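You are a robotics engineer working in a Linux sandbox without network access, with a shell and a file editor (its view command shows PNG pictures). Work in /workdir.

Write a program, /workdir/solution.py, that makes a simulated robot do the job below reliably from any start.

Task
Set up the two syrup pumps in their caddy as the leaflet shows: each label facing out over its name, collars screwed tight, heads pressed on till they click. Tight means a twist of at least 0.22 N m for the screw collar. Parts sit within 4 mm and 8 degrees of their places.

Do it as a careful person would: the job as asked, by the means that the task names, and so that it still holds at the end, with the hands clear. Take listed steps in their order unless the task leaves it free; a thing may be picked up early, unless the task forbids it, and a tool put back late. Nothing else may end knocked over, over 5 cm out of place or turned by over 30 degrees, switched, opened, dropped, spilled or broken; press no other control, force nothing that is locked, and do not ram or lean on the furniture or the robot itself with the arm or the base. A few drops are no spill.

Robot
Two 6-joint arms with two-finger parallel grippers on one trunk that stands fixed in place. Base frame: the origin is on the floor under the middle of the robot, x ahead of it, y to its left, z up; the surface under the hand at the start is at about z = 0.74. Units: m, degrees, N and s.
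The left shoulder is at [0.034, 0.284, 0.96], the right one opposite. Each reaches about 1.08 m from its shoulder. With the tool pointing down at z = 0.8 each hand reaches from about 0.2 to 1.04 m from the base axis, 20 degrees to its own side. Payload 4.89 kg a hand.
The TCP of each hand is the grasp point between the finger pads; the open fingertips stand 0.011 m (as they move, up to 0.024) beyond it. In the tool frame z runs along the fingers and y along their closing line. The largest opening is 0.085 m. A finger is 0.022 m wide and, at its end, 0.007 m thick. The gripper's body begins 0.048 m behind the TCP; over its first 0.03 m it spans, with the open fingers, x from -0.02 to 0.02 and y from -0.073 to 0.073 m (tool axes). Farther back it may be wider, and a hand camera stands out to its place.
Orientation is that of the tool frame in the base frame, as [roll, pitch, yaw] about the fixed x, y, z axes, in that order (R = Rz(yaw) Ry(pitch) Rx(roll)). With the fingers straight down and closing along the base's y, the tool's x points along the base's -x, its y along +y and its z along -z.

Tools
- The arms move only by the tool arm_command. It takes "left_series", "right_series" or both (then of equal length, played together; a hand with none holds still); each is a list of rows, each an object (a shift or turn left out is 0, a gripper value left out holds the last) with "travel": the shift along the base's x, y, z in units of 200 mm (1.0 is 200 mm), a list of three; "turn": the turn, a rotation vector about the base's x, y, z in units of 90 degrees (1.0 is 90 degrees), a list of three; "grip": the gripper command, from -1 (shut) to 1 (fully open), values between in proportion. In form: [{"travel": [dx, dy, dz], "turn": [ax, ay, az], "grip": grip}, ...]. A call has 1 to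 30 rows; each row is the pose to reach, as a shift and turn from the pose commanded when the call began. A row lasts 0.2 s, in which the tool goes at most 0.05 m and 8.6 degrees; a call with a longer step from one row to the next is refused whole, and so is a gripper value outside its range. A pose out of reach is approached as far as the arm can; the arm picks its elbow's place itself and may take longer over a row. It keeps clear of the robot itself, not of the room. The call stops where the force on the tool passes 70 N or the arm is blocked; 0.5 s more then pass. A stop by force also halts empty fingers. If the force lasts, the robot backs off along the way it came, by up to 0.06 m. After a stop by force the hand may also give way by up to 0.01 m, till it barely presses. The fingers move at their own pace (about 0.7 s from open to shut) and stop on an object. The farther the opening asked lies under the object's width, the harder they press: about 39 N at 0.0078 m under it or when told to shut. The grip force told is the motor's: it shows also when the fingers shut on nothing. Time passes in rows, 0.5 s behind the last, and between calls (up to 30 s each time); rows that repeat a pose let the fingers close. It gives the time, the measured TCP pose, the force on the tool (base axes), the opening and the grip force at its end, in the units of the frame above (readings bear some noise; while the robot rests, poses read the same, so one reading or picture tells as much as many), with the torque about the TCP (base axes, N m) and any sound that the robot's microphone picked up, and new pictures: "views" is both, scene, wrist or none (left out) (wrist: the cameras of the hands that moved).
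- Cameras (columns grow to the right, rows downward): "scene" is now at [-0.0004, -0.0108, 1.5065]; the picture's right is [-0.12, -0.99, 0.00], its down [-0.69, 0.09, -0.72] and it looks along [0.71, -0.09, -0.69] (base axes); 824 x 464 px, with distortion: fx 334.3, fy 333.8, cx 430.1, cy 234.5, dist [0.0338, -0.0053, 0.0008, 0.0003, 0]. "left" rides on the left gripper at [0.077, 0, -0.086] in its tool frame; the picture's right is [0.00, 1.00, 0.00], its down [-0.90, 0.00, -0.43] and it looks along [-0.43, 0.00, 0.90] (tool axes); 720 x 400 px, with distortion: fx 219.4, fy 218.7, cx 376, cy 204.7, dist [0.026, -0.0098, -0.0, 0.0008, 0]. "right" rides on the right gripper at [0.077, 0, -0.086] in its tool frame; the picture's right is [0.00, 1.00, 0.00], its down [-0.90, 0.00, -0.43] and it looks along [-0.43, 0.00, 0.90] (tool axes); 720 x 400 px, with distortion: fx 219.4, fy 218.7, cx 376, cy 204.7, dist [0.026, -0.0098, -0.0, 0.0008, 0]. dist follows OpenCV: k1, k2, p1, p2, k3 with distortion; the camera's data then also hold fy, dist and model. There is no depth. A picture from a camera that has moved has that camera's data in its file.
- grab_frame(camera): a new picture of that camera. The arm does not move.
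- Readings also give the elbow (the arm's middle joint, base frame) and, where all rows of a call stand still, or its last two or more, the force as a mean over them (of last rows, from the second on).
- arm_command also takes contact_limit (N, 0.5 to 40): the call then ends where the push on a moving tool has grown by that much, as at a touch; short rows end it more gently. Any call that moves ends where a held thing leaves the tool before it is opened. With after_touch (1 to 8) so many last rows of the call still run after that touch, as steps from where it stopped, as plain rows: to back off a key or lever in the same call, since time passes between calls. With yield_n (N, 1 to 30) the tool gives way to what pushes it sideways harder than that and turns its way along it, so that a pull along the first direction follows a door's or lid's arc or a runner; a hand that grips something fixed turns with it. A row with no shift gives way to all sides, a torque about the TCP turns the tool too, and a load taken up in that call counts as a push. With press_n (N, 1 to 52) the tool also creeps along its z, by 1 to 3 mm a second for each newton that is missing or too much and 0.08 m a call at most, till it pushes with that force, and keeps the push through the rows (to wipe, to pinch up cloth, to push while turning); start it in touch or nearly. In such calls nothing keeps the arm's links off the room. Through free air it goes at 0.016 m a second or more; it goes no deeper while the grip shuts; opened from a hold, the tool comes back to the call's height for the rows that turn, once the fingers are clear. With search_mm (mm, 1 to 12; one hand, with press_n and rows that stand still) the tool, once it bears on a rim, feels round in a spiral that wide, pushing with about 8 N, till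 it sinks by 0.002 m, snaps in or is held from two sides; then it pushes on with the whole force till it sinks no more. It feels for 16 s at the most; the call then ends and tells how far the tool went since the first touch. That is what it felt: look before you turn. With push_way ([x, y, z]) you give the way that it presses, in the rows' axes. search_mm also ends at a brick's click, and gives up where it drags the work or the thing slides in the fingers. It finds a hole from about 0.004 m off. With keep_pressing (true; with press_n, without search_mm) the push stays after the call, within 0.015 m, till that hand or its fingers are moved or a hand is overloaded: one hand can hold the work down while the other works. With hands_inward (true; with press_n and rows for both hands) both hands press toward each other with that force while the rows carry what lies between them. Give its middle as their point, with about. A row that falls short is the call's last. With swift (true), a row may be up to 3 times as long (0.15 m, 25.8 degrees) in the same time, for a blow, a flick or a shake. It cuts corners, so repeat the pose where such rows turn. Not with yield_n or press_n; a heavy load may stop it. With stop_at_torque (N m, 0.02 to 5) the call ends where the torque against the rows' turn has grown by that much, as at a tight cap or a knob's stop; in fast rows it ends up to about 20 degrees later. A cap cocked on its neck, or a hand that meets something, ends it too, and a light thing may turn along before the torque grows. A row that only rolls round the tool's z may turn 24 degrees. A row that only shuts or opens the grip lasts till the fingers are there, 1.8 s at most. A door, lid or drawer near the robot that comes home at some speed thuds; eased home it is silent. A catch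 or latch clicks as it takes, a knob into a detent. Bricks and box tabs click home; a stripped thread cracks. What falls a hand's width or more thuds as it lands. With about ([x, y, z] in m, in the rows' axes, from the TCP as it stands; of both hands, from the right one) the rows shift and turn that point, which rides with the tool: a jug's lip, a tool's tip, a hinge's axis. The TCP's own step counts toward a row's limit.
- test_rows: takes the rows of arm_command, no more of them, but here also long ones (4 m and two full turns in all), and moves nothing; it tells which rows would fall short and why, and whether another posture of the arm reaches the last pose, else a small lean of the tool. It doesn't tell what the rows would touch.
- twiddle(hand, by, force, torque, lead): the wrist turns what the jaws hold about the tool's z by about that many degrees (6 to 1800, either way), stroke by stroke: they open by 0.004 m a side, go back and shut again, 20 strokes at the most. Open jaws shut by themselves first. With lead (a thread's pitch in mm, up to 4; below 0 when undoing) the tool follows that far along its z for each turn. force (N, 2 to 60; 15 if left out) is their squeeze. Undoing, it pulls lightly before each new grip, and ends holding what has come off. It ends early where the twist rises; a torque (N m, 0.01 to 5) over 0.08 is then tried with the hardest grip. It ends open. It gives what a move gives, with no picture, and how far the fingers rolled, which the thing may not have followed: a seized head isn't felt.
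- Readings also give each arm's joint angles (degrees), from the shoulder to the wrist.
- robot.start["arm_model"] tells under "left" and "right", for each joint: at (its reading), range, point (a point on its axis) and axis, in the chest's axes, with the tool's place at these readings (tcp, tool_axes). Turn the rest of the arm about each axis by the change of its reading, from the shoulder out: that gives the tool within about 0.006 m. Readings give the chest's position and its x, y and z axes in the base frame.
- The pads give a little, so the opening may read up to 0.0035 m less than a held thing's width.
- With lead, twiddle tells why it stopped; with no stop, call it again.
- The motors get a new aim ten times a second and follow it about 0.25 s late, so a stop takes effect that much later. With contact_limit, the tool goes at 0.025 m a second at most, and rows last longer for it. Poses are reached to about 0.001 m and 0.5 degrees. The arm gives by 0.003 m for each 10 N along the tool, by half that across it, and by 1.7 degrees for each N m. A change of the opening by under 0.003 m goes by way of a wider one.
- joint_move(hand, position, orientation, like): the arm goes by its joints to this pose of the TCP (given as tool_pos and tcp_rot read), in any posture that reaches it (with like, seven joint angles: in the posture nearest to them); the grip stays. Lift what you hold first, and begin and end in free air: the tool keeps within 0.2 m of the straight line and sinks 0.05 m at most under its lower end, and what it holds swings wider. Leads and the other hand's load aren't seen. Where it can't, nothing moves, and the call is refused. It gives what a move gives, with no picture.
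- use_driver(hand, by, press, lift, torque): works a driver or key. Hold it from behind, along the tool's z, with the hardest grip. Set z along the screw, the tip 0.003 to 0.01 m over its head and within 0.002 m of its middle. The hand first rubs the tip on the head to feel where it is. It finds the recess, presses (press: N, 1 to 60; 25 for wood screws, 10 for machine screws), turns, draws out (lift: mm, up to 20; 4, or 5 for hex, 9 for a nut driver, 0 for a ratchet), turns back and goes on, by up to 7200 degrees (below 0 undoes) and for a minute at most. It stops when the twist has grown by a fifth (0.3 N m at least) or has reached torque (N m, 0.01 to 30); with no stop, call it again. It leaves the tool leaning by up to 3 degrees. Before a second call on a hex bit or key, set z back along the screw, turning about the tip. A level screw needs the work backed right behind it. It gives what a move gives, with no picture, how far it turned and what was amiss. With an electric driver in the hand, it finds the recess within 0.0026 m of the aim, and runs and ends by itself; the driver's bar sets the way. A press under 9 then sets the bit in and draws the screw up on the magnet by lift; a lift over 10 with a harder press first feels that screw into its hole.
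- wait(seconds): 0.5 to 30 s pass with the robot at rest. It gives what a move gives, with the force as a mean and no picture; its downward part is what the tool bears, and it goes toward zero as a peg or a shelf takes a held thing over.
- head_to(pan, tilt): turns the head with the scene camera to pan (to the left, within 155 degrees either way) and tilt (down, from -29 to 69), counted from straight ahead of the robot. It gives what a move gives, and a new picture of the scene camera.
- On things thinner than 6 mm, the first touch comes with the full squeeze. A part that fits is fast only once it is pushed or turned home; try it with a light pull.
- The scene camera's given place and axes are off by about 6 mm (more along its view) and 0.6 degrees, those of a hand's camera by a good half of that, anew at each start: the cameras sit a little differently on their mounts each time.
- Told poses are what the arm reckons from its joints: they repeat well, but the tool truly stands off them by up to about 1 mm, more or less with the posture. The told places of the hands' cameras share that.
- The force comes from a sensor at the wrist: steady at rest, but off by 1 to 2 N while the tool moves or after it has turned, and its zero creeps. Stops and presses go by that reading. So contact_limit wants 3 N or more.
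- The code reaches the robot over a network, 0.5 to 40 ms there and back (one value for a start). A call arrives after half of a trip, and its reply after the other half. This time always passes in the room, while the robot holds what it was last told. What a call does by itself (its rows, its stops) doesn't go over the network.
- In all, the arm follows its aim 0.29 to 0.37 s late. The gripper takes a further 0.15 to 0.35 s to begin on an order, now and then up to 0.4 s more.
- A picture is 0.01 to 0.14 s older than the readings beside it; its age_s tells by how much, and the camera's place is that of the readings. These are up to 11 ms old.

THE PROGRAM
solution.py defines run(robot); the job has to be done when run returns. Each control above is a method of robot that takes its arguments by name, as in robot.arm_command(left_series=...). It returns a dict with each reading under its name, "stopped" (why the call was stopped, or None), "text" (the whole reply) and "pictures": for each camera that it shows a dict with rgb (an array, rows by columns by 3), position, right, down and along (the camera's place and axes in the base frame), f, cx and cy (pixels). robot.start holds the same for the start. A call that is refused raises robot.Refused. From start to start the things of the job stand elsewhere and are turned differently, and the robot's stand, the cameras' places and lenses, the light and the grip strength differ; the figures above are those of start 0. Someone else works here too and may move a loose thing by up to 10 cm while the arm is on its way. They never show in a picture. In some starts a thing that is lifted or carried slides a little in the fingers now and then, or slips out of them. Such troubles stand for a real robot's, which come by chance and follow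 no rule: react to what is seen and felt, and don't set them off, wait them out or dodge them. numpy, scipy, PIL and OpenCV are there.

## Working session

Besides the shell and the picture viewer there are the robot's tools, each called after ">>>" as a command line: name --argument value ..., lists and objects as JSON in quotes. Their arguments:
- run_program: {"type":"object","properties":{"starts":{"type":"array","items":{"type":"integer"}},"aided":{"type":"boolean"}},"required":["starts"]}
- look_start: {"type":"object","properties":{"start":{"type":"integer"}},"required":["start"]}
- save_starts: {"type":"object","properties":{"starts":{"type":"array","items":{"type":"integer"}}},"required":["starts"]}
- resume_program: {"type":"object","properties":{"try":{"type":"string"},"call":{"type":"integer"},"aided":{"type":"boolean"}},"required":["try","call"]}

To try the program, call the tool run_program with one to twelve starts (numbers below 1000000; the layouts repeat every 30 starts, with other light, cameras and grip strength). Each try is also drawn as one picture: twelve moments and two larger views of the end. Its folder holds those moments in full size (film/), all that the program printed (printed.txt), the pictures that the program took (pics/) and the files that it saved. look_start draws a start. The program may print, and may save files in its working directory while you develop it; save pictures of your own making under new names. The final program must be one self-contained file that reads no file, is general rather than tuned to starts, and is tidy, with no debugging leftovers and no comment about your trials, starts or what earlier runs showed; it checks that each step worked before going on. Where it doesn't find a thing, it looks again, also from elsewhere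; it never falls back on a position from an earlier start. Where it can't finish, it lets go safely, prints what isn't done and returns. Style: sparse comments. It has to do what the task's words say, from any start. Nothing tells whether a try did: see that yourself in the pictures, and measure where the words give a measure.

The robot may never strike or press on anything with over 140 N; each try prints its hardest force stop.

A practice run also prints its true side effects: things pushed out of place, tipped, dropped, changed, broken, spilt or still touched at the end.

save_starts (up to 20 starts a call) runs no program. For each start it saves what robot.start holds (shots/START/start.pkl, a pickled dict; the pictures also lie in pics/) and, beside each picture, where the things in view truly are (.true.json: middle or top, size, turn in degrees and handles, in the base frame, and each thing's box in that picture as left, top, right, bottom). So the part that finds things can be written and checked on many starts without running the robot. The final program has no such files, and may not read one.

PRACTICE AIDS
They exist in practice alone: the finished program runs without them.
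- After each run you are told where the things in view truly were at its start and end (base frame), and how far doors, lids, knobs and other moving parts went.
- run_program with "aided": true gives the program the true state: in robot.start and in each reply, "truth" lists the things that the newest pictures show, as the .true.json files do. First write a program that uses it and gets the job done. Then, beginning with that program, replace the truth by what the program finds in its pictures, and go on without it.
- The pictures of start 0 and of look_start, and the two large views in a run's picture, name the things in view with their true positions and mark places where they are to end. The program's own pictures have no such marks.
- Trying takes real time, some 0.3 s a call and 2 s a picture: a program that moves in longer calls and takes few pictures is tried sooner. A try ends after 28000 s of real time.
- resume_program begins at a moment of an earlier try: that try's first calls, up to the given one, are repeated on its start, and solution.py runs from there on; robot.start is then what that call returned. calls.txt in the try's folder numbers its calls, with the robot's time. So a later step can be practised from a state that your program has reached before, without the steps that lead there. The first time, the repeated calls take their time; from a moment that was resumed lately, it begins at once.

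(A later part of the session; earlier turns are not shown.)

View /tmp/a.png

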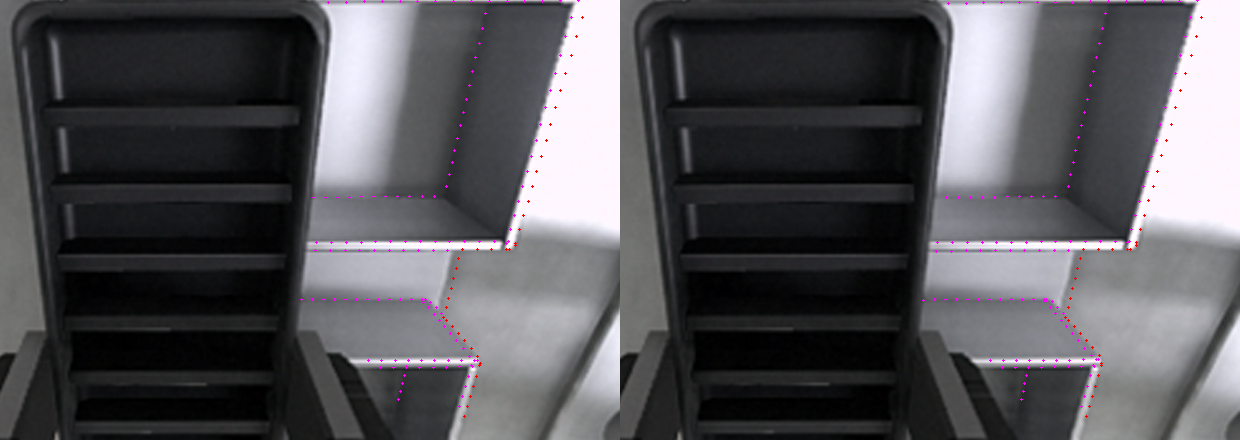

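```bash
cd /workdir; ls; wc -l src/*; cat src/h_job.py
```

```text
build.sh
camlib.py
det.sh
dev.py
dims.py
e1.py
e2.py
e3.py
ed.py
explib.py
grip_fit.npz
grip_fit.py
logs.py
mont.py
old
pics
probe_self.py
prof.py
replay.py
runs
scores.py
shots
sim.py
slides.py
solution.py
src
start0
survey_exp.py
t1.py
t2.py
t3.py
t4.py
t4s.py
t5.py
t6.py
t7.py
t8.py
t9.py
tr.py
track.py
tt.sh
u1.py
u2.py
u3.py
u4.py
u5.py
u6.py
u7.py
u8.py
u9.py
v1.py
v2.py
v3.py
v4.py
v5.py
v6.py
v7.py
v8.py
w1.py
w10.py
w2.py
w3.py
w4.py
w5.py
w6.py
w7.py
w8.py
w9.py
why.py
  151 src/a_geometry.py
  168 src/b_parts.py
  269 src/c_vision.py
  237 src/d_search.py
  137 src/dev_log.py
  266 src/e_plan.py
  124 src/f_arm.py
  204 src/g_table.py
  383 src/h_job.py
 1939 total


# ---------------------------------------------------------------- the job

STEPS = ([("catcher", "caddy")] + [(bottle, "caddy") for bottle in POCKETS]
         + list(itertools.product(("barrel", "plunger", "collar", "head"), POCKETS)))
TAPS = [spin(Z * angle)[:3, 0] * size for size, angles in ((1, (0, 180, 60, 240, 120, 300)),
                                                             (1.75, (30, 210, 90, 270, 150, 330))) for angle in angles]
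PITCH, TIGHT = 0.003, 0.36
ON_SEAT = freedom((X, 1.5), (Y, 1.5), (Z, 3, ON_THE_SPOT))


class Job(Table):

    def fitted(self, kind, support):
        return next((part for part in self.things
                     if part.kind == kind and part.support and part.support.kind == support), None)

    def open_steps(self):
        return [step for step in STEPS if not (self.fitted(*step) and self.fitted(*step).home)]

    def guides(self, support):
        """The things that show where the next part goes."""
        support = self.one(support)
        return [support] if support.kind == "caddy" else self.load(support)[-2:] or [support]

    def seat(self, kind, support):
        """The pose in which a part comes to rest."""
        caddy = self.one("caddy")
        if support == "caddy":
            return caddy.pose @ self.pockets.get(kind, TRAY)
        turn = wrap(yaw_of(self.one(support).pose) - yaw_of(caddy.pose)) / 2
        seat = caddy.pose @ self.pockets[support] @ at(z=FITTINGS[kind].height) @ spin(Z * turn)
        seat[:2, 3] = self.guides(support)[-1].pose[:2, 3]
        return seat

    def seats(self, kind, support):
        return alike(kind, self.seat(kind, support))

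    def spot(self, thing, views):
        """A part that was lost over its seat may have fallen onto it."""
        sightings, (kind, support) = [super().spot(thing, views)], self.open_steps()[0]
        if thing.kind == kind and thing.pose is not None and self.loose("caddy"):
            seated = thing.moved(self.seat(kind, support))
            if norm((seated.centre - thing.centre)[:2]) < 0.03:
                seated, quality, _ = fit(seated, nearest_views(seated, views), self.others(thing), ON_SEAT)
                seated.support = self.one(support)
                sightings.append((0.75 * quality / USUAL[kind], seated))
        return max(sightings, key=lambda sighting: sighting[0])

    def plan(self, part, support, rooms):
        """The move that fits a part; none for one that first has to be set down squarely."""
        if part.toppled or (part.kind == "catcher" and rooms["left"].clearance(part.solids, part.pose[None]) < MM):
            return None
        picks = picks_of(part, GRASPS[part.kind], rooms)
        return plan_move(part, picks, self.seats(part.kind, support), rise_of(part), rooms)

    def in_the_way(self, thing, poses, margin):
        """Loose parts that the thing would meet in these poses."""
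        return [part for part in self.loose()
                if part is not thing and Room([part]).clearance(thing.solids, np.array(poses)).min() < margin]

    def grasp(self, part, move):
        opening, lift = move.grasp.width + SLACK, lift_of(part)
        near = raised(part.pose @ move.grasp.pose, lift)
        part.tried.append(move)
        for reach in (2, 0.94, 0.88, 0.82):
            with contextlib.suppress(NoWay):
                self.travel(move.hand, drawn_in(move.hand, near, max(0.93, near[2, 3] + 0.04), reach), opening)
                self.expect(part, self.look())
                break
        self.travel(move.hand, raised(part.pose @ move.grasp.pose, lift), opening)
        self.expect(part, self.look(), 2)
        arm, tool = self.arm, part.pose @ move.grasp.pose
        arm.move(raised(tool, lift - 0.005))
        touched = arm.feel(tool, 0.004) and apart(arm.pose, tool) > 0.003
        if touched or not arm.take(part, move.grasp):
            arm.grip(opening)
            arm.move(raised(tool, lift))
            raise Astray(f"the fingers missed the {part.kind}", part)
        part.support, part.doubts, part.tried = None, 0, []
        self.things.remove(part)

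    def pick(self, part, move):
        self.grasp(part, move)
        self.arm.move(raised(self.arm.aim, lift_of(part)), 0.012)

    def check_hold(self):
        """A look that also finds how far the held part has slid down in the fingers, or a long one has swung."""
        arm, view = self.arm, self.look()
        held, view.held = arm.part.moved(arm.pose @ arm.first_hold), []
        across, lever = arm.pose[:3, 1], held.centre - carry(arm.pose, Z * 0.018)
        ways = [(Z, 5), (Z, 1, ON_THE_SPOT)] + [(across, 1.5, lever)] * (held.kind == "catcher")
        if held.kind == "barrel":
            ways = [(Z, 2.5), (across, 5, lever), (np.cross(across, held.pose[:3, 2]), 0.7, lever)]
        slid, quality, _ = fit(held, [view], self.things, freedom((X, 0.6), (Y, 0.6), *ways), 20)
        if quality > 0.5 * USUAL[held.kind]:
            arm.hold = inv(arm.pose) @ slid.pose
        view.held = [arm.held]
        return view

    def carry_over(self, goals, rise, spare=0.002):
        """Brings the held part over the easiest of these poses and gives its number."""
        arm = self.arm
        tools = np.reshape(goals, (-1, 4, 4)) @ inv(arm.hold)
        costs = strain(arm.hand, raised(tools, spare), rise - spare, arm.width + SLACK, self.room(arm.hand))
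        costs += [0.0005 * norm(turn_between(arm.aim, tool)) for tool in tools]
        for k in np.argsort(costs)[:min(8, np.isfinite(costs).sum())]:
            with contextlib.suppress(NoWay):
                self.travel(arm.hand, raised(tools[k], rise))
                return k
        raise NoWay(f"the {arm.part.kind} can't be brought there as it is held")

    def put_down(self, places=None):
        arm = self.arm
        places = places or [pose for place in free_places(arm.held, self.room(arm.hand), self.edge)[:100]
                            for pose in alike(arm.part.kind, place)]
        place = places[self.carry_over(places, 0.04, 0.008)]
        self.check_hold()
        tool = place @ inv(arm.hold)
        arm.move(raised(tool, 0.018))
        arm.feel(raised(tool, -0.008), 0.002)
        part = arm.let_go().moved(place)
        self.things.append(part)
        arm.move(raised(arm.aim, 0.04), 0.015)
        view = self.look()
        self.expect(part, view)
        self.read(part, [view])
        return part

    def set_aside(self, part, support=None, keep_free=()):
        """Puts a part down in the open; with a support, so that it can be fitted from there. False where it can't."""
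        if self.uncover(part):
            return True
        rooms, moves = self.rooms(part), []
        picks = picks_of(part, GRASPS[part.kind] + SPARE_GRASPS.get(part.kind, []), rooms)
        room = Room(self.others(part) + self.clutter + list(keep_free))
        places = [place for on_its_side in (False, True)[:1 + part.toppled] if picks
                  for place in free_places(part, room, self.edge, on_its_side)[:40]]
        for place in places:
            move = plan_move(part, picks[:60], alike(part.kind, place), 0.04, rooms)
            laid = part.moved(place)
            onward = move and (self.plan(laid, support, rooms) if support and not laid.toppled else move)
            if onward:
                moves.append((move.cost + onward.cost + 0.03 * len(moves) + 10 * laid.toppled, move))
            if len(moves) > 5:
                break
        if moves:
            move = min(moves, key=lambda each: each[0])[1]
            self.pick(part, move)
            self.put_down([move.goal])
        return bool(moves)

    def uncover(self, thing):
        """Takes off a part that lies on the thing, if there is one."""
        over = [part for part in self.in_the_way(thing, [raised(thing.pose, h) for h in (0.008, 0.02)], -0.002)
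                if part.kind == "barrel" and part.centre[2] > thing.pose[2, 3]]
        return any(self.set_aside(part) for part in over if thing.kind != "barrel" or part.centre[2] > thing.centre[2])

    def draw_caddy_near(self):
        """Slides the caddy within easy reach; False while there is more to do."""
        caddy, = self.need("caddy")
        if caddy.home:
            return True
        goal = caddy_place(caddy, self.others(caddy, *self.loose(), *self.load(caddy)) + self.clutter, self.loose())
        if goal is None:
            caddy.home = True
            return True
        for part in self.in_the_way(caddy, [caddy.pose, blend(caddy.pose, goal, 0.5), goal], 0.006):
            if self.set_aside(part, keep_free=[caddy.moved(goal)]):
                return False
        load = self.load(caddy)
        rooms = self.rooms(caddy)
        move = plan_move(caddy, picks_of(caddy, GRASPS["caddy"], rooms), [goal], lift_of(caddy), rooms)
        if move:
            self.grasp(caddy, move)
            self.things.append(caddy)
            self.arm.part = None
            self.arm.move(goal @ inv(caddy.pose) @ self.arm.aim, 0.005, 2)
            for thing in load + [caddy]:
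                thing.pose = goal @ inv(caddy.pose) @ thing.pose
            self.arm.let_go()
            self.arm.move(raised(self.arm.aim, lift_of(caddy)))
            caddy.home = True
            self.expect(caddy, self.arm.look(), 4)
        caddy.home = True
        return True

    def fetch(self, kind, support):
        """Picks up a part so that it can be fitted, or else makes that easier."""
        parts = self.need(kind)
        seat = self.seat(kind, support)
        for part in self.in_the_way(parts[0], [seat, raised(seat, 0.02)], 0.002):
            if self.set_aside(part):
                return
        plans = [(move, part) for part in parts if (move := self.plan(part, support, self.rooms(part)))]
        if plans:
            move, part = min(plans, key=lambda plan: plan[0].cost)
            if not self.uncover(part):
                self.pick(part, move)
        elif not any(self.set_aside(part, support) for part in parts):
            crowd = sorted(((norm(other.centre - part.centre), other) for part in parts for other in self.loose()
                            if other not in parts), key=lambda each: each[0])
            if not any(self.set_aside(other) for distance, other in crowd if distance < 0.15):
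                raise Astray(f"no hand can bring the {kind} to its place", *parts)

    def lower(self, seat):
        """Lowers the held part until its seat bears it, tapping round on a rim. False where it does not get there."""
        arm = self.arm
        fitting, tool = FITTINGS[arm.part.kind], seat @ inv(arm.hold)
        arm.move(raised(tool, (fitting.depth + fitting.slack) * MM))
        level, offsets = np.inf, [np.zeros(3)]
        while offsets:
            offset = offsets.pop(0)
            if level < np.inf:
                arm.play([raised(arm.aim, 0.003), shift(offset) @ raised(tool, (level + 3) * MM)])
            if not arm.feel(shift(offset) @ raised(tool, -(fitting.slack + 4) * MM), 0.002):
                return False
            height = (arm.pose[2, 3] - tool[2, 3]) / MM
            if height < fitting.slack:
                return True
            if 70 < height < 110:
                return False  # a barrel's tube has gone down beside the neck
            if height < level - 2.5:
                level, offsets = height, [offset + tap * (0.005 if height > 70 else 0.0012) for tap in TAPS]
        return False

    def insert(self, kind, support):
        arm, guides = self.arm, self.guides(support)
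        for _ in range(2):
            number = self.carry_over(self.seats(kind, support), rise_of(arm.part))
            height, view = arm.aim[2, 3], self.check_hold()
            if support == "caddy":
                self.expect(guides[0], view)
            elif kind != "barrel":
                self.refit(guides, [view], ON_SEAT[:, :2])
            arm.sounds = ""
            if self.lower(self.seats(kind, support)[number]) or (kind == "head" and arm.clicked):
                return
            arm.move(raised(arm.aim, height - arm.aim[2, 3]), 0.01)
        self.lost.append(self.one("caddy"))
        raise NoWay(f"the {kind} does not go in")

    def settle(self, kind, support):
        """Brings the held part home from its seat, lets go of it and checks it."""
        arm, seat = self.arm, self.seat(kind, support)
        home = raised(seat, -FITTINGS[kind].travel * MM)
        part, arm.part = arm.held, None
        part.support = self.one(support)
        self.things.append(part)
        try:
            if kind == "collar":
                self.screw(part, home)
            if kind == "head":
                self.press(part, home)
        finally:
            arm.grip(arm.width + SLACK)
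            arm.move(raised(arm.aim, 0.035), 0.015)
        part.pose, part.home = home, kind in ("collar", "head")
        self.confirm(part, [arm.look()])

    def confirm(self, part, views):
        """Looks whether a part is in its place, a bottle with its label and a head with its spout to the front."""
        if not (self.refit([part], views, ON_SEAT) or self.refit([part], self.look_round(part), ON_SEAT) or part.home):
            part.support = None
            raise Astray(f"the {part.kind} does not show in its place", part)
        if part.kind in POCKETS:
            self.read(part, views)
        askew = abs(wrap(yaw_of(part.pose) - yaw_of(self.one("caddy").pose)))
        if part.kind in POCKETS and askew > 45:
            part.support = None
            raise Trouble(f"the label of the {part.kind} does not face out")
        part.home = part.kind != "head" or askew < 6

    def press(self, head, home):
        """Turns the spout to the front and presses the head down till it clicks."""
        arm = self.arm
        arm.move(spin_about(head.pose[:3, 3], Z * wrap(yaw_of(home) - yaw_of(head.pose))) @ arm.aim, degrees=3)
        if head.pose[2, 3] < home[2, 3] + 0.002:
            return
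        for _ in range(16):
            arm.move(raised(arm.aim, -0.0015))
            if arm.clicked:
                return
            if arm.reading("force")[2] > 30:
                break
        raise Trouble("the head does not click")

    def stroke_range(self, collar, depth):
        """How far the hand can turn back and on about the collar, in degrees."""
        arm = self.arm
        limits = []
        for angles in (np.arange(10, 121, 10), -np.arange(10, 121, 10)):
            poses = np.array([spin_about(collar.centre, Z * angle) @ raised(arm.aim, -depth) for angle in angles])
            costs = strain(arm.hand, poses, depth, arm.width + SLACK, self.room(arm.hand, collar))
            limits.append(max(5, 10 * np.argmin(np.r_[costs < 2.5, False])))
        return np.array(limits) * [1, -1] * min(1, 120 / sum(limits))

    def screw(self, collar, home):
        """Runs the collar down in light strokes, then twists it tight with a firm grip."""
        arm = self.arm
        base, start, depth = arm.aim, collar.pose, collar.pose[2, 3] - home[2, 3]
        back, on = self.stroke_range(collar, depth)
        angle = sunk = 0.0

        def pose_at(angle, sunk):
            return raised(spin_about(start[:3, 3], Z * angle) @ base, -min(sunk, depth))

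        def regrip(opening):
            arm.grip(arm.width + 0.008)
            way = [pose_at(a, sunk) for a in np.linspace(angle, back, 2 + int(abs(back - angle) / 20))[1:]]
            arm.play(way + way[-1:] * 3, [None] * (len(way) + 1) + [opening], swift=True)

        for _ in range(int((depth + 0.006) / PITCH * 360 / (back - on)) + 1):
            regrip(arm.width - 0.0035)
            steps = np.linspace(0, back - on, 2 + int((back - on) / 8))[1:]
            stopped = arm.play([pose_at(back - step, sunk + step / 360 * PITCH) for step in steps], stop_at_torque=0.15)
            angle = turn_between(base, arm.aim)[2]
            sunk += (back - angle) / 360 * PITCH
            collar.pose = raised(start, -min(sunk, depth))
            if stopped and sunk > depth - 0.006:
                regrip(0)
                slack = arm.twist(start[:3, 3])
                for angle in np.arange(back, max(on, back - 36), -1.5)[1:]:
                    arm.play([pose_at(angle, sunk)] * 3)
                    if arm.twist(start[:3, 3]) - slack > TIGHT:
                        return
        raise Trouble("the collar does not come tight")

    def advance(self, kind, support):
        """Does the next bit of work on a step."""
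        self.find_lost()
        part = self.fitted(kind, support)
        if part and not FITTINGS[kind].travel:
            self.confirm(part, [])
        elif part:
            for move in picks_of(part, GRASPS[kind], self.rooms(part))[:1]:
                self.grasp(part, move)
                self.settle(kind, support)
        elif self.arm.part:
            self.deliver(kind, support)
        elif self.draw_caddy_near():
            self.fetch(kind, support)

    def deliver(self, kind, support):
        """Fits the held part, or puts it down to begin anew with it."""
        try:
            if self.arm.part.kind != kind:
                raise NoWay("another part comes first")
            self.insert(kind, support)
        except NoWay as reason:
            raise Astray(str(reason), self.put_down()) from reason
        self.settle(kind, support)

    def work(self):
        self.explore()
        tries = collections.Counter()
        while (steps := self.open_steps()) and tries[steps[0]] < 14:
            tries[steps[0]] += 1
            try:
                self.advance(*steps[0])
            except Trouble as trouble:
                print(trouble)
                self.lost += [thing for thing in getattr(trouble, "things", ()) if thing not in self.lost]

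    def leave(self):
        """Puts down what is still held and takes the hands away."""
        for _ in range(3):
            with contextlib.suppress(Trouble):
                if self.arm.part:
                    self.put_down()
                return self.park()


def run(robot):
    job = Job(robot)
    try:
        job.work()
    except Trouble as trouble:
        print(trouble)
    job.leave()
    for kind, support in job.open_steps():
        print(f"not done: {kind} on {support}")
```

```bash
cd /workdir; cat src/e_plan.py
```

```text
# ---------------------------------------------------------------- planning

ALL_ROUND = range(0, 360, 15)
TILTS = (0, -15, 15, -30, 30, -45, 45)
SLACK = 0.012
POCKETS = {"lime": at(-50, 30, 8), "mango": at(50, 30, 8)}
TRAY = at(0, -31, 8)
# For each part, in mm: how high over the foot of its bottle it comes to rest, how far it has then sunk in,
# how far off that height it may be felt, and how much farther it is screwed or pressed. Then the turns that leave it the same.
Fitting = collections.namedtuple("Fitting", "height depth slack travel turns")
FITTINGS = {"catcher": Fitting(0, 37, 1.7, 0, (0, 180)), "lime": Fitting(0, 37, 10, 0, [0]), "mango": Fitting(0, 37, 10, 0, [0]),
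            "barrel": Fitting(14, 118, 9, 0, ALL_ROUND), "plunger": Fitting(92, 56, 10, 0, ALL_ROUND),
            "collar": Fitting(128, 56, 4, 9, ALL_ROUND), "head": Fitting(179, 6, 3, 7, [0])}
Grasp = collections.namedtuple("Grasp", "pose width cost")
Move = collections.namedtuple("Move", "cost hand grasp goal")


def grasps(width, low, yaws, tilts, beyond=7.0, cost=0.0, frame=at()):
    """Tool poses in a part's frame that close across its axis, with the pads' lowest corner at this height (mm)."""
    found = []
    for yaw, tilt in itertools.product(yaws, tilts):
        lean = np.sin(np.radians(tilt))
        pose = frame @ spin(Z * yaw) @ at(beyond * lean, 0, low + 11 * abs(lean)) @ pointing(0, tilt)
        found.append(Grasp(pose @ shift(-Z * fingertip(width * MM)), width * MM,
                           cost + abs(tilt) / 60 + 0.3 * (tilt < 0)))
    return found


GRASPS = {
    "caddy": grasps(42, 22, (90, 270), TILTS, frame=at(y=20)),
    "catcher": grasps(54, 6.5, (0, 180), (0, -8, 8, -20, 20)),
    "lime": grasps(30.5, 112, ALL_ROUND, TILTS),
    "mango": grasps(30.5, 112, ALL_ROUND, TILTS),
    "barrel": (grasps(21, 122.5, ALL_ROUND, (45, -45), 9, -0.7) + grasps(21, 122.5, ALL_ROUND, (45, -45), cost=-0.3)
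               + grasps(21, 122.5, ALL_ROUND, (30, 60, -60, -75))),
    "plunger": grasps(10, 61, ALL_ROUND, TILTS) + grasps(10, 61, (90, 270), (45, 60, -60), beyond=-4, cost=1),
    "collar": grasps(39.5, 4, ALL_ROUND, [0]) + grasps(39.5, 3, ALL_ROUND, TILTS[1:], cost=0.7),
    "head": grasps(30, 3.5, (60, 75, 90, 105, 120, 240, 255, 270, 285, 300), TILTS),
}
# These serve only to put a part down elsewhere.
SPARE_GRASPS = {
    "barrel": [grasp for width, low in ((21, 93), (21, 76), (21, 123), (7.6, 40), (7.6, 20))
               for grasp in grasps(width, low, ALL_ROUND, (90, -90, 70, -70, 110, -110, 130, -130), min(7, width / 2),
                                   cost=abs(low - 90) / 30 - 1.5)],
    "head": grasps(7.5, 0, ALL_ROUND, (90, -90, 70, -70, 110, -110), 4, frame=at(0, -22, 17) @ spin(X * 90)),
    **dict.fromkeys(SYRUPS, grasps(56, 62, (0, 90, 180, 270), (45, -45, 60, -60, -75), 9, -0.5)
                    + grasps(56, 30, (75, 90, 105, 255, 270, 285), (90, -90, 110, -110, 130, -130), 9)),
    "catcher": [grasp for x in (-30, 30) for grasp in grasps(54, 4, (0, 180), TILTS, cost=1, frame=at(x))],
}


def raised(poses, height):
    return shift(Z * height) @ poses


class Room:
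    """The things to keep clear of."""

    def __init__(self, things):
        solids = [(thing.pose @ solid.pose, solid.half, solid.corner) for thing in things for solid in thing.solids]
        frames, self.half, self.corner = map(np.array, zip(*solids))
        self.into = inv(frames)[:, :3]

    def distances(self, points):
        local = (self.into[..., :3] @ points.T).transpose(2, 0, 1) + self.into[..., 3]
        return outside(local, self.half, self.corner)

    def clearance(self, solids, poses, enough=0.025):
        """For each pose, the least distance of these solids from the things, up to enough."""
        least = np.full(len(poses), enough)
        for solid in solids:
            near = self.distances((poses @ solid.pose[:, 3])[:, :3]) < norm(solid.half) + least[:, None]
            pose, other = np.nonzero(near & (least > -0.003)[:, None])
            frames = self.into[other] @ poses[pose]
            points = solid.skin @ frames[..., :3].transpose(0, 2, 1) + frames[:, None, :, 3]
            np.minimum.at(least, pose, outside(points, self.half[other, None], self.corner[other, None]).min(1))
        return least

    def arm_clearance(self, corners):
        points = np.concatenate([corners[:, :3], (corners[:, :-1] * 2 + corners[:, 1:]) / 3], 1)
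        distances = np.minimum(self.distances(points.reshape(-1, 3)).min(1), points[..., 2].ravel() - TABLE)
        return distances.reshape(points.shape[:2]).min(1) - 0.06


def headroom(solids, poses):
    corners = np.concatenate([solid.corners for solid in solids])
    return (poses[:, 2, :3] @ corners.T).min(1) + poses[:, 2, 3] - TABLE


def strain(hand, poses, rise, opening, room):
    """How awkward it is to come down to each pose from that far over it; infinite where it can't be done."""
    solids = gripper(round(opening / MM))
    fingers, body = solids[:4], solids[4:]
    cost = np.zeros(len(poses))
    for height in (0, rise, min(rise / 2, 0.03)):
        here = raised(poses, height)
        joints, corners = solve_arm(hand, here)
        cost[np.isnan(joints[:, 0]) | (headroom(fingers, here) < 0.0015)] = np.inf
        fine = np.flatnonzero(np.isfinite(cost))
        if not len(fine):
            break
        here, joints = here[fine], joints[fine]
        near = room.clearance(fingers, here, 0.008)
        far = np.min([room.clearance(body, here), headroom(body, here), room.arm_clearance(corners[fine])], 0)
        total = (ramp(joints[:, 2], 35, 12) ** 2 + ramp(abs(joints[:, 5]), 145, 170) + ramp(abs(joints[:, 4] - 90), 50, 75)
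                 + ramp(near, 0.008, 0.0) + 3 * ramp(far, 0.025, 0.0) ** 2)
        cost[fine] = np.where((near < 0.0005) | (far < 0.002), np.inf, np.maximum(cost[fine], total))
    return cost


def sweeps(start, end, step=0.04):
    """The two ways to turn from one pose to another while going straight; what is upright stays so."""
    quaternion = Rotation.from_matrix(end[:3, :3] @ start[:3, :3].T).as_quat()
    yaw = wrap(2 * np.degrees(np.arctan2(quaternion[2], quaternion[3])))
    for turn in (yaw, yaw - np.copysign(360, yaw))[:1 + (abs(yaw) > 10)]:
        unturned = spin_about(end[:3, 3], -Z * turn) @ end
        count = int(1 + max(apart(start, end) / step, np.hypot(turn, norm(turn_between(start, unturned))) / 7.6))
        steps = [(blend(start, unturned, share), share) for share in np.arange(1, count + 1) / count]
        yield [spin_about(pose[:3, 3], Z * turn * share) @ pose for pose, share in steps]


def drawn_in(hand, pose, height, reach):
    place = pose[:3, 3]
    inward = (MOUNT * mirror(hand) - place) * [1, 1, 0]
    return shift(unit(inward) * max(0.0, norm(inward) - reach) + Z * max(0.0, height - place[2])) @ pose


def passable(hand, path, solids, room):
    """Whether the arm can follow the path, with more room to spare the farther it gets from its ends."""
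    joints = solve_arm(hand, path)[0]
    if np.isnan(joints[1:]).any() or np.nanmax(np.abs(np.diff(joints, axis=0)), initial=0) > 35:
        return False
    path = np.array([pose for a, b in zip(path, path[1:]) for pose in (a, blend(a, b, 0.5))] + path[-1:])
    clear = np.fmin(np.minimum(room.clearance(solids, path), headroom(solids, path)),
                    room.arm_clearance(solve_arm(hand, path)[1]))
    wanted = [min(clear[end], 0.005) - MM + 0.2 * norm(path[:, :2, 3] - path[end, :2, 3]) for end in (0, -1)]
    return (clear >= np.minimum(np.min(wanted, 0), 0.02)).all()


def route(hand, start, end, solids, room):
    """Poses that lead from start to end clear of the room, or None."""
    top = max(start[2, 3], end[2, 3])
    heights = [top, top + 0.03] + [height for height in (0.95, 1.0, 1.05, 1.11) if height > top + 0.05]
    for height, reach in [(0, 2), *itertools.product(heights, (2, 0.84, 0.76, 0.66, 0.56))]:
        first, last = (drawn_in(hand, pose, height, reach) for pose in (start, end))
        if np.isnan(solve_arm(hand, [first, last] if height else [last])[0]).any():
            continue
        for middle in sweeps(first, last):
            path = line(start, first) + [first] + middle + [last] + line(last, end) if height else middle
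            if passable(hand, [start] + path, solids, room):
                return path
    return None


def detour(hand, start, end, solids, room):
    """A route by way of an easy pose high over the table, or None."""
    for yaw in (0, 70, -70):
        easy = shift([0.65, 0.3 * SIDE[hand], 1.05]) @ pointing(yaw)
        if (first := route(hand, start, easy, solids, room)) and (second := route(hand, easy, end, solids, room)):
            return first + second
    return None


def low_route(hand, start, end, solids, room, load, table_edge):
    """A route that keeps the load, a point of the tool frame, low and over bare table till near its end, or None."""
    ways, aside = [], unit(np.cross(Z, end[:3, 3] - start[:3, 3]))
    least = headroom(solids, np.array([start, end])).min()
    for bow, path in itertools.product((0, 0.06, -0.06, 0.12, -0.12, 0.2, -0.2), sweeps(start, end, 0.02)):
        path = np.array(path)
        path[:, :3, 3] += np.outer(np.sin(np.pi * np.arange(1, len(path) + 1) / len(path)), bow * aside)
        path[:, 2, 3] = np.interp(norm(path[:, :2, 3] - end[:2, 3]), (0.07, 0.14), (end[2, 3], start[2, 3]))
        path[:, 2, 3] += np.maximum(least - headroom(solids, path), 0)
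        path = [pose for a, b in zip([start, *path], path) for pose in line(a, b, 0.03)]
        below = np.array([carry(pose, load) for pose in path]) * [1, 1, 0] + Z * (TABLE + 0.005)
        risks = (room.distances(below).min(1) < 0.04) + 6 * ramp(below[:, 0] - table_edge, 0.13, 0.02)
        ways.append((risks.sum() + 0.2 * len(path) + 10 * abs(bow), path))
    return next((path for _, path in sorted(ways, key=lambda way: way[0])
                 if passable(hand, [start] + path, solids, room)), None)


def laden(opening, part=None, hold=None):
    """The solids of a hand and of the part that it holds, in the tool frame."""
    return gripper(round(opening / MM)) + ([solid.moved(hold) for solid in part.solids] if part else [])


def lift_of(part):
    return 0.055 if part.kind == "plunger" else 0.045


def rise_of(part):
    return FITTINGS[part.kind].depth * MM + 0.02


def alike(kind, pose):
    """The poses in which a part looks the same as in this one."""
    return [pose @ spin(Z * turn) for turn in FITTINGS[kind].turns]


def picks_of(part, choices, rooms):
    """The ways to take hold of the part, the easiest first."""
    picks = []
    for (hand, room), width in itertools.product(rooms.items(), {grasp.width for grasp in choices}):
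        options = [grasp for grasp in choices if grasp.width == width]
        costs = strain(hand, part.pose @ [grasp.pose for grasp in options], lift_of(part), width + SLACK, room)
        for failed in part.tried[1:]:
            costs += [0.6 * (failed.hand == hand and norm(turn_between(failed.grasp.pose, grasp.pose)) < 25)
                      for grasp in options]
        picks += [Move(cost + grasp.cost, hand, grasp, None) for cost, grasp in zip(costs, options) if cost < np.inf]
    return sorted(picks, key=lambda pick: pick.cost)


def plan_move(part, picks, goals, rise, rooms):
    """The easiest way to bring the part to one of the goals after one of the picks, or None."""
    moves = []
    for (hand, room), width in itertools.product(rooms.items(), {pick.grasp.width for pick in picks}):
        pairs = [(pick, goal) for pick in picks if (pick.hand, pick.grasp.width) == (hand, width) for goal in goals]
        if pairs:
            tools = np.round([goal @ pick.grasp.pose for pick, goal in pairs], 5) + 0.0
            tools, index = np.unique(tools, axis=0, return_inverse=True)
            ends = strain(hand, tools, rise, width + SLACK, room)[index.ravel()]
            moves += [Move(pick.cost + end + 0.05 * norm(goal[:3, 0] - part.pose[:3, 0]), hand, pick.grasp, goal)
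                      for (pick, goal), end in zip(pairs, ends) if end < np.inf]
    for move in sorted(moves, key=lambda move: move.cost)[:12]:
        start, end = raised(part.pose @ move.grasp.pose, lift_of(part)), raised(move.goal @ move.grasp.pose, rise)
        if route(move.hand, start, end, laden(move.grasp.width, part, inv(move.grasp.pose)), rooms[move.hand]):
            return move
    return None


def free_places(part, room, table_edge, on_its_side=False):
    """Poses in which the part could be put down, the roomy and near ones first."""
    rest = RESTS[part.kind][on_its_side or part.kind == "plunger"][0]
    rest = shift(-Thing(part.kind, rest).centre * [1, 1, 0]) @ rest
    spots = np.array(list(itertools.product(np.arange(table_edge + 0.05, 0.93, 0.03), np.arange(-0.33, 0.34, 0.03),
                                            [TABLE + 0.004])))
    spots = spots[room.distances(spots).min(1) > 0.03]
    poses = np.array([on_table(x, y, yaw) @ rest for x, y, _ in spots
                      for yaw in range(0, 360, 360 if part.kind == "collar" else 45)]).reshape(-1, 4, 4)
    corners = np.concatenate([solid.corners for solid in part.solids])
    clear = np.minimum(room.clearance(part.solids, poses, 0.05),
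                       (poses[:, 0, :3] @ corners.T).min(1) + poses[:, 0, 3] - table_edge)
    far = np.max([distance_from(hand, poses[:, :3, 3]) for hand in HANDS], 0)
    merit = clear - 0.03 * norm(poses[:, :3, 3] - part.centre) - 0.3 * np.maximum(far - 0.85, 0)
    return [poses[k] for k in np.argsort(-merit) if clear[k] > 0.012]


def caddy_place(caddy, fixed, loose):
    """The nearest pose of the caddy in which an upright hand reaches both pockets and the tray."""
    options = []
    for distance, heading, turn in itertools.product((0, 0.015, 0.03, 0.044, 0.07, 0.1, 0.14), range(100, 261, 20),
                                                     (0, -12, 12, -25, 25)):
        step = spin(Z * heading)[:3, 0] * distance
        cost = 0.03 * bool(distance or turn) + 0.5 * distance + 0.0004 * abs(turn) + 0.3 * (distance > 0.045)
        options.append((cost, shift(step) @ caddy.pose @ spin(Z * turn)))
    costs, poses = map(np.array, zip(*options))
    for seat, easy, limit in [(TRAY, 0.895, 0.91)] + [(pocket, 0.89, 0.95) for pocket in POCKETS.values()]:
        distance = np.min([distance_from(hand, (poses @ seat)[:, :3, 3]) for hand in HANDS], 0)
        costs += 2 * np.maximum(distance - easy, 0) + (distance > limit)
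    moving = np.array([apart(pose, caddy.pose) + norm(turn_between(pose, caddy.pose)) > 1e-4 for pose in poses])
    halfway = np.array([blend(caddy.pose, pose, 0.5) for pose in poses])
    for things, price in [(fixed, 10.0)] + [([thing], 0.06) for thing in loose]:
        clear = np.min([Room(things).clearance(caddy.solids[:1], way, 0.01) for way in (poses, halfway)], 0)
        costs += price * moving * (clear < 0.008)
    return poses[costs.argmin()] if moving[costs.argmin()] else None
```

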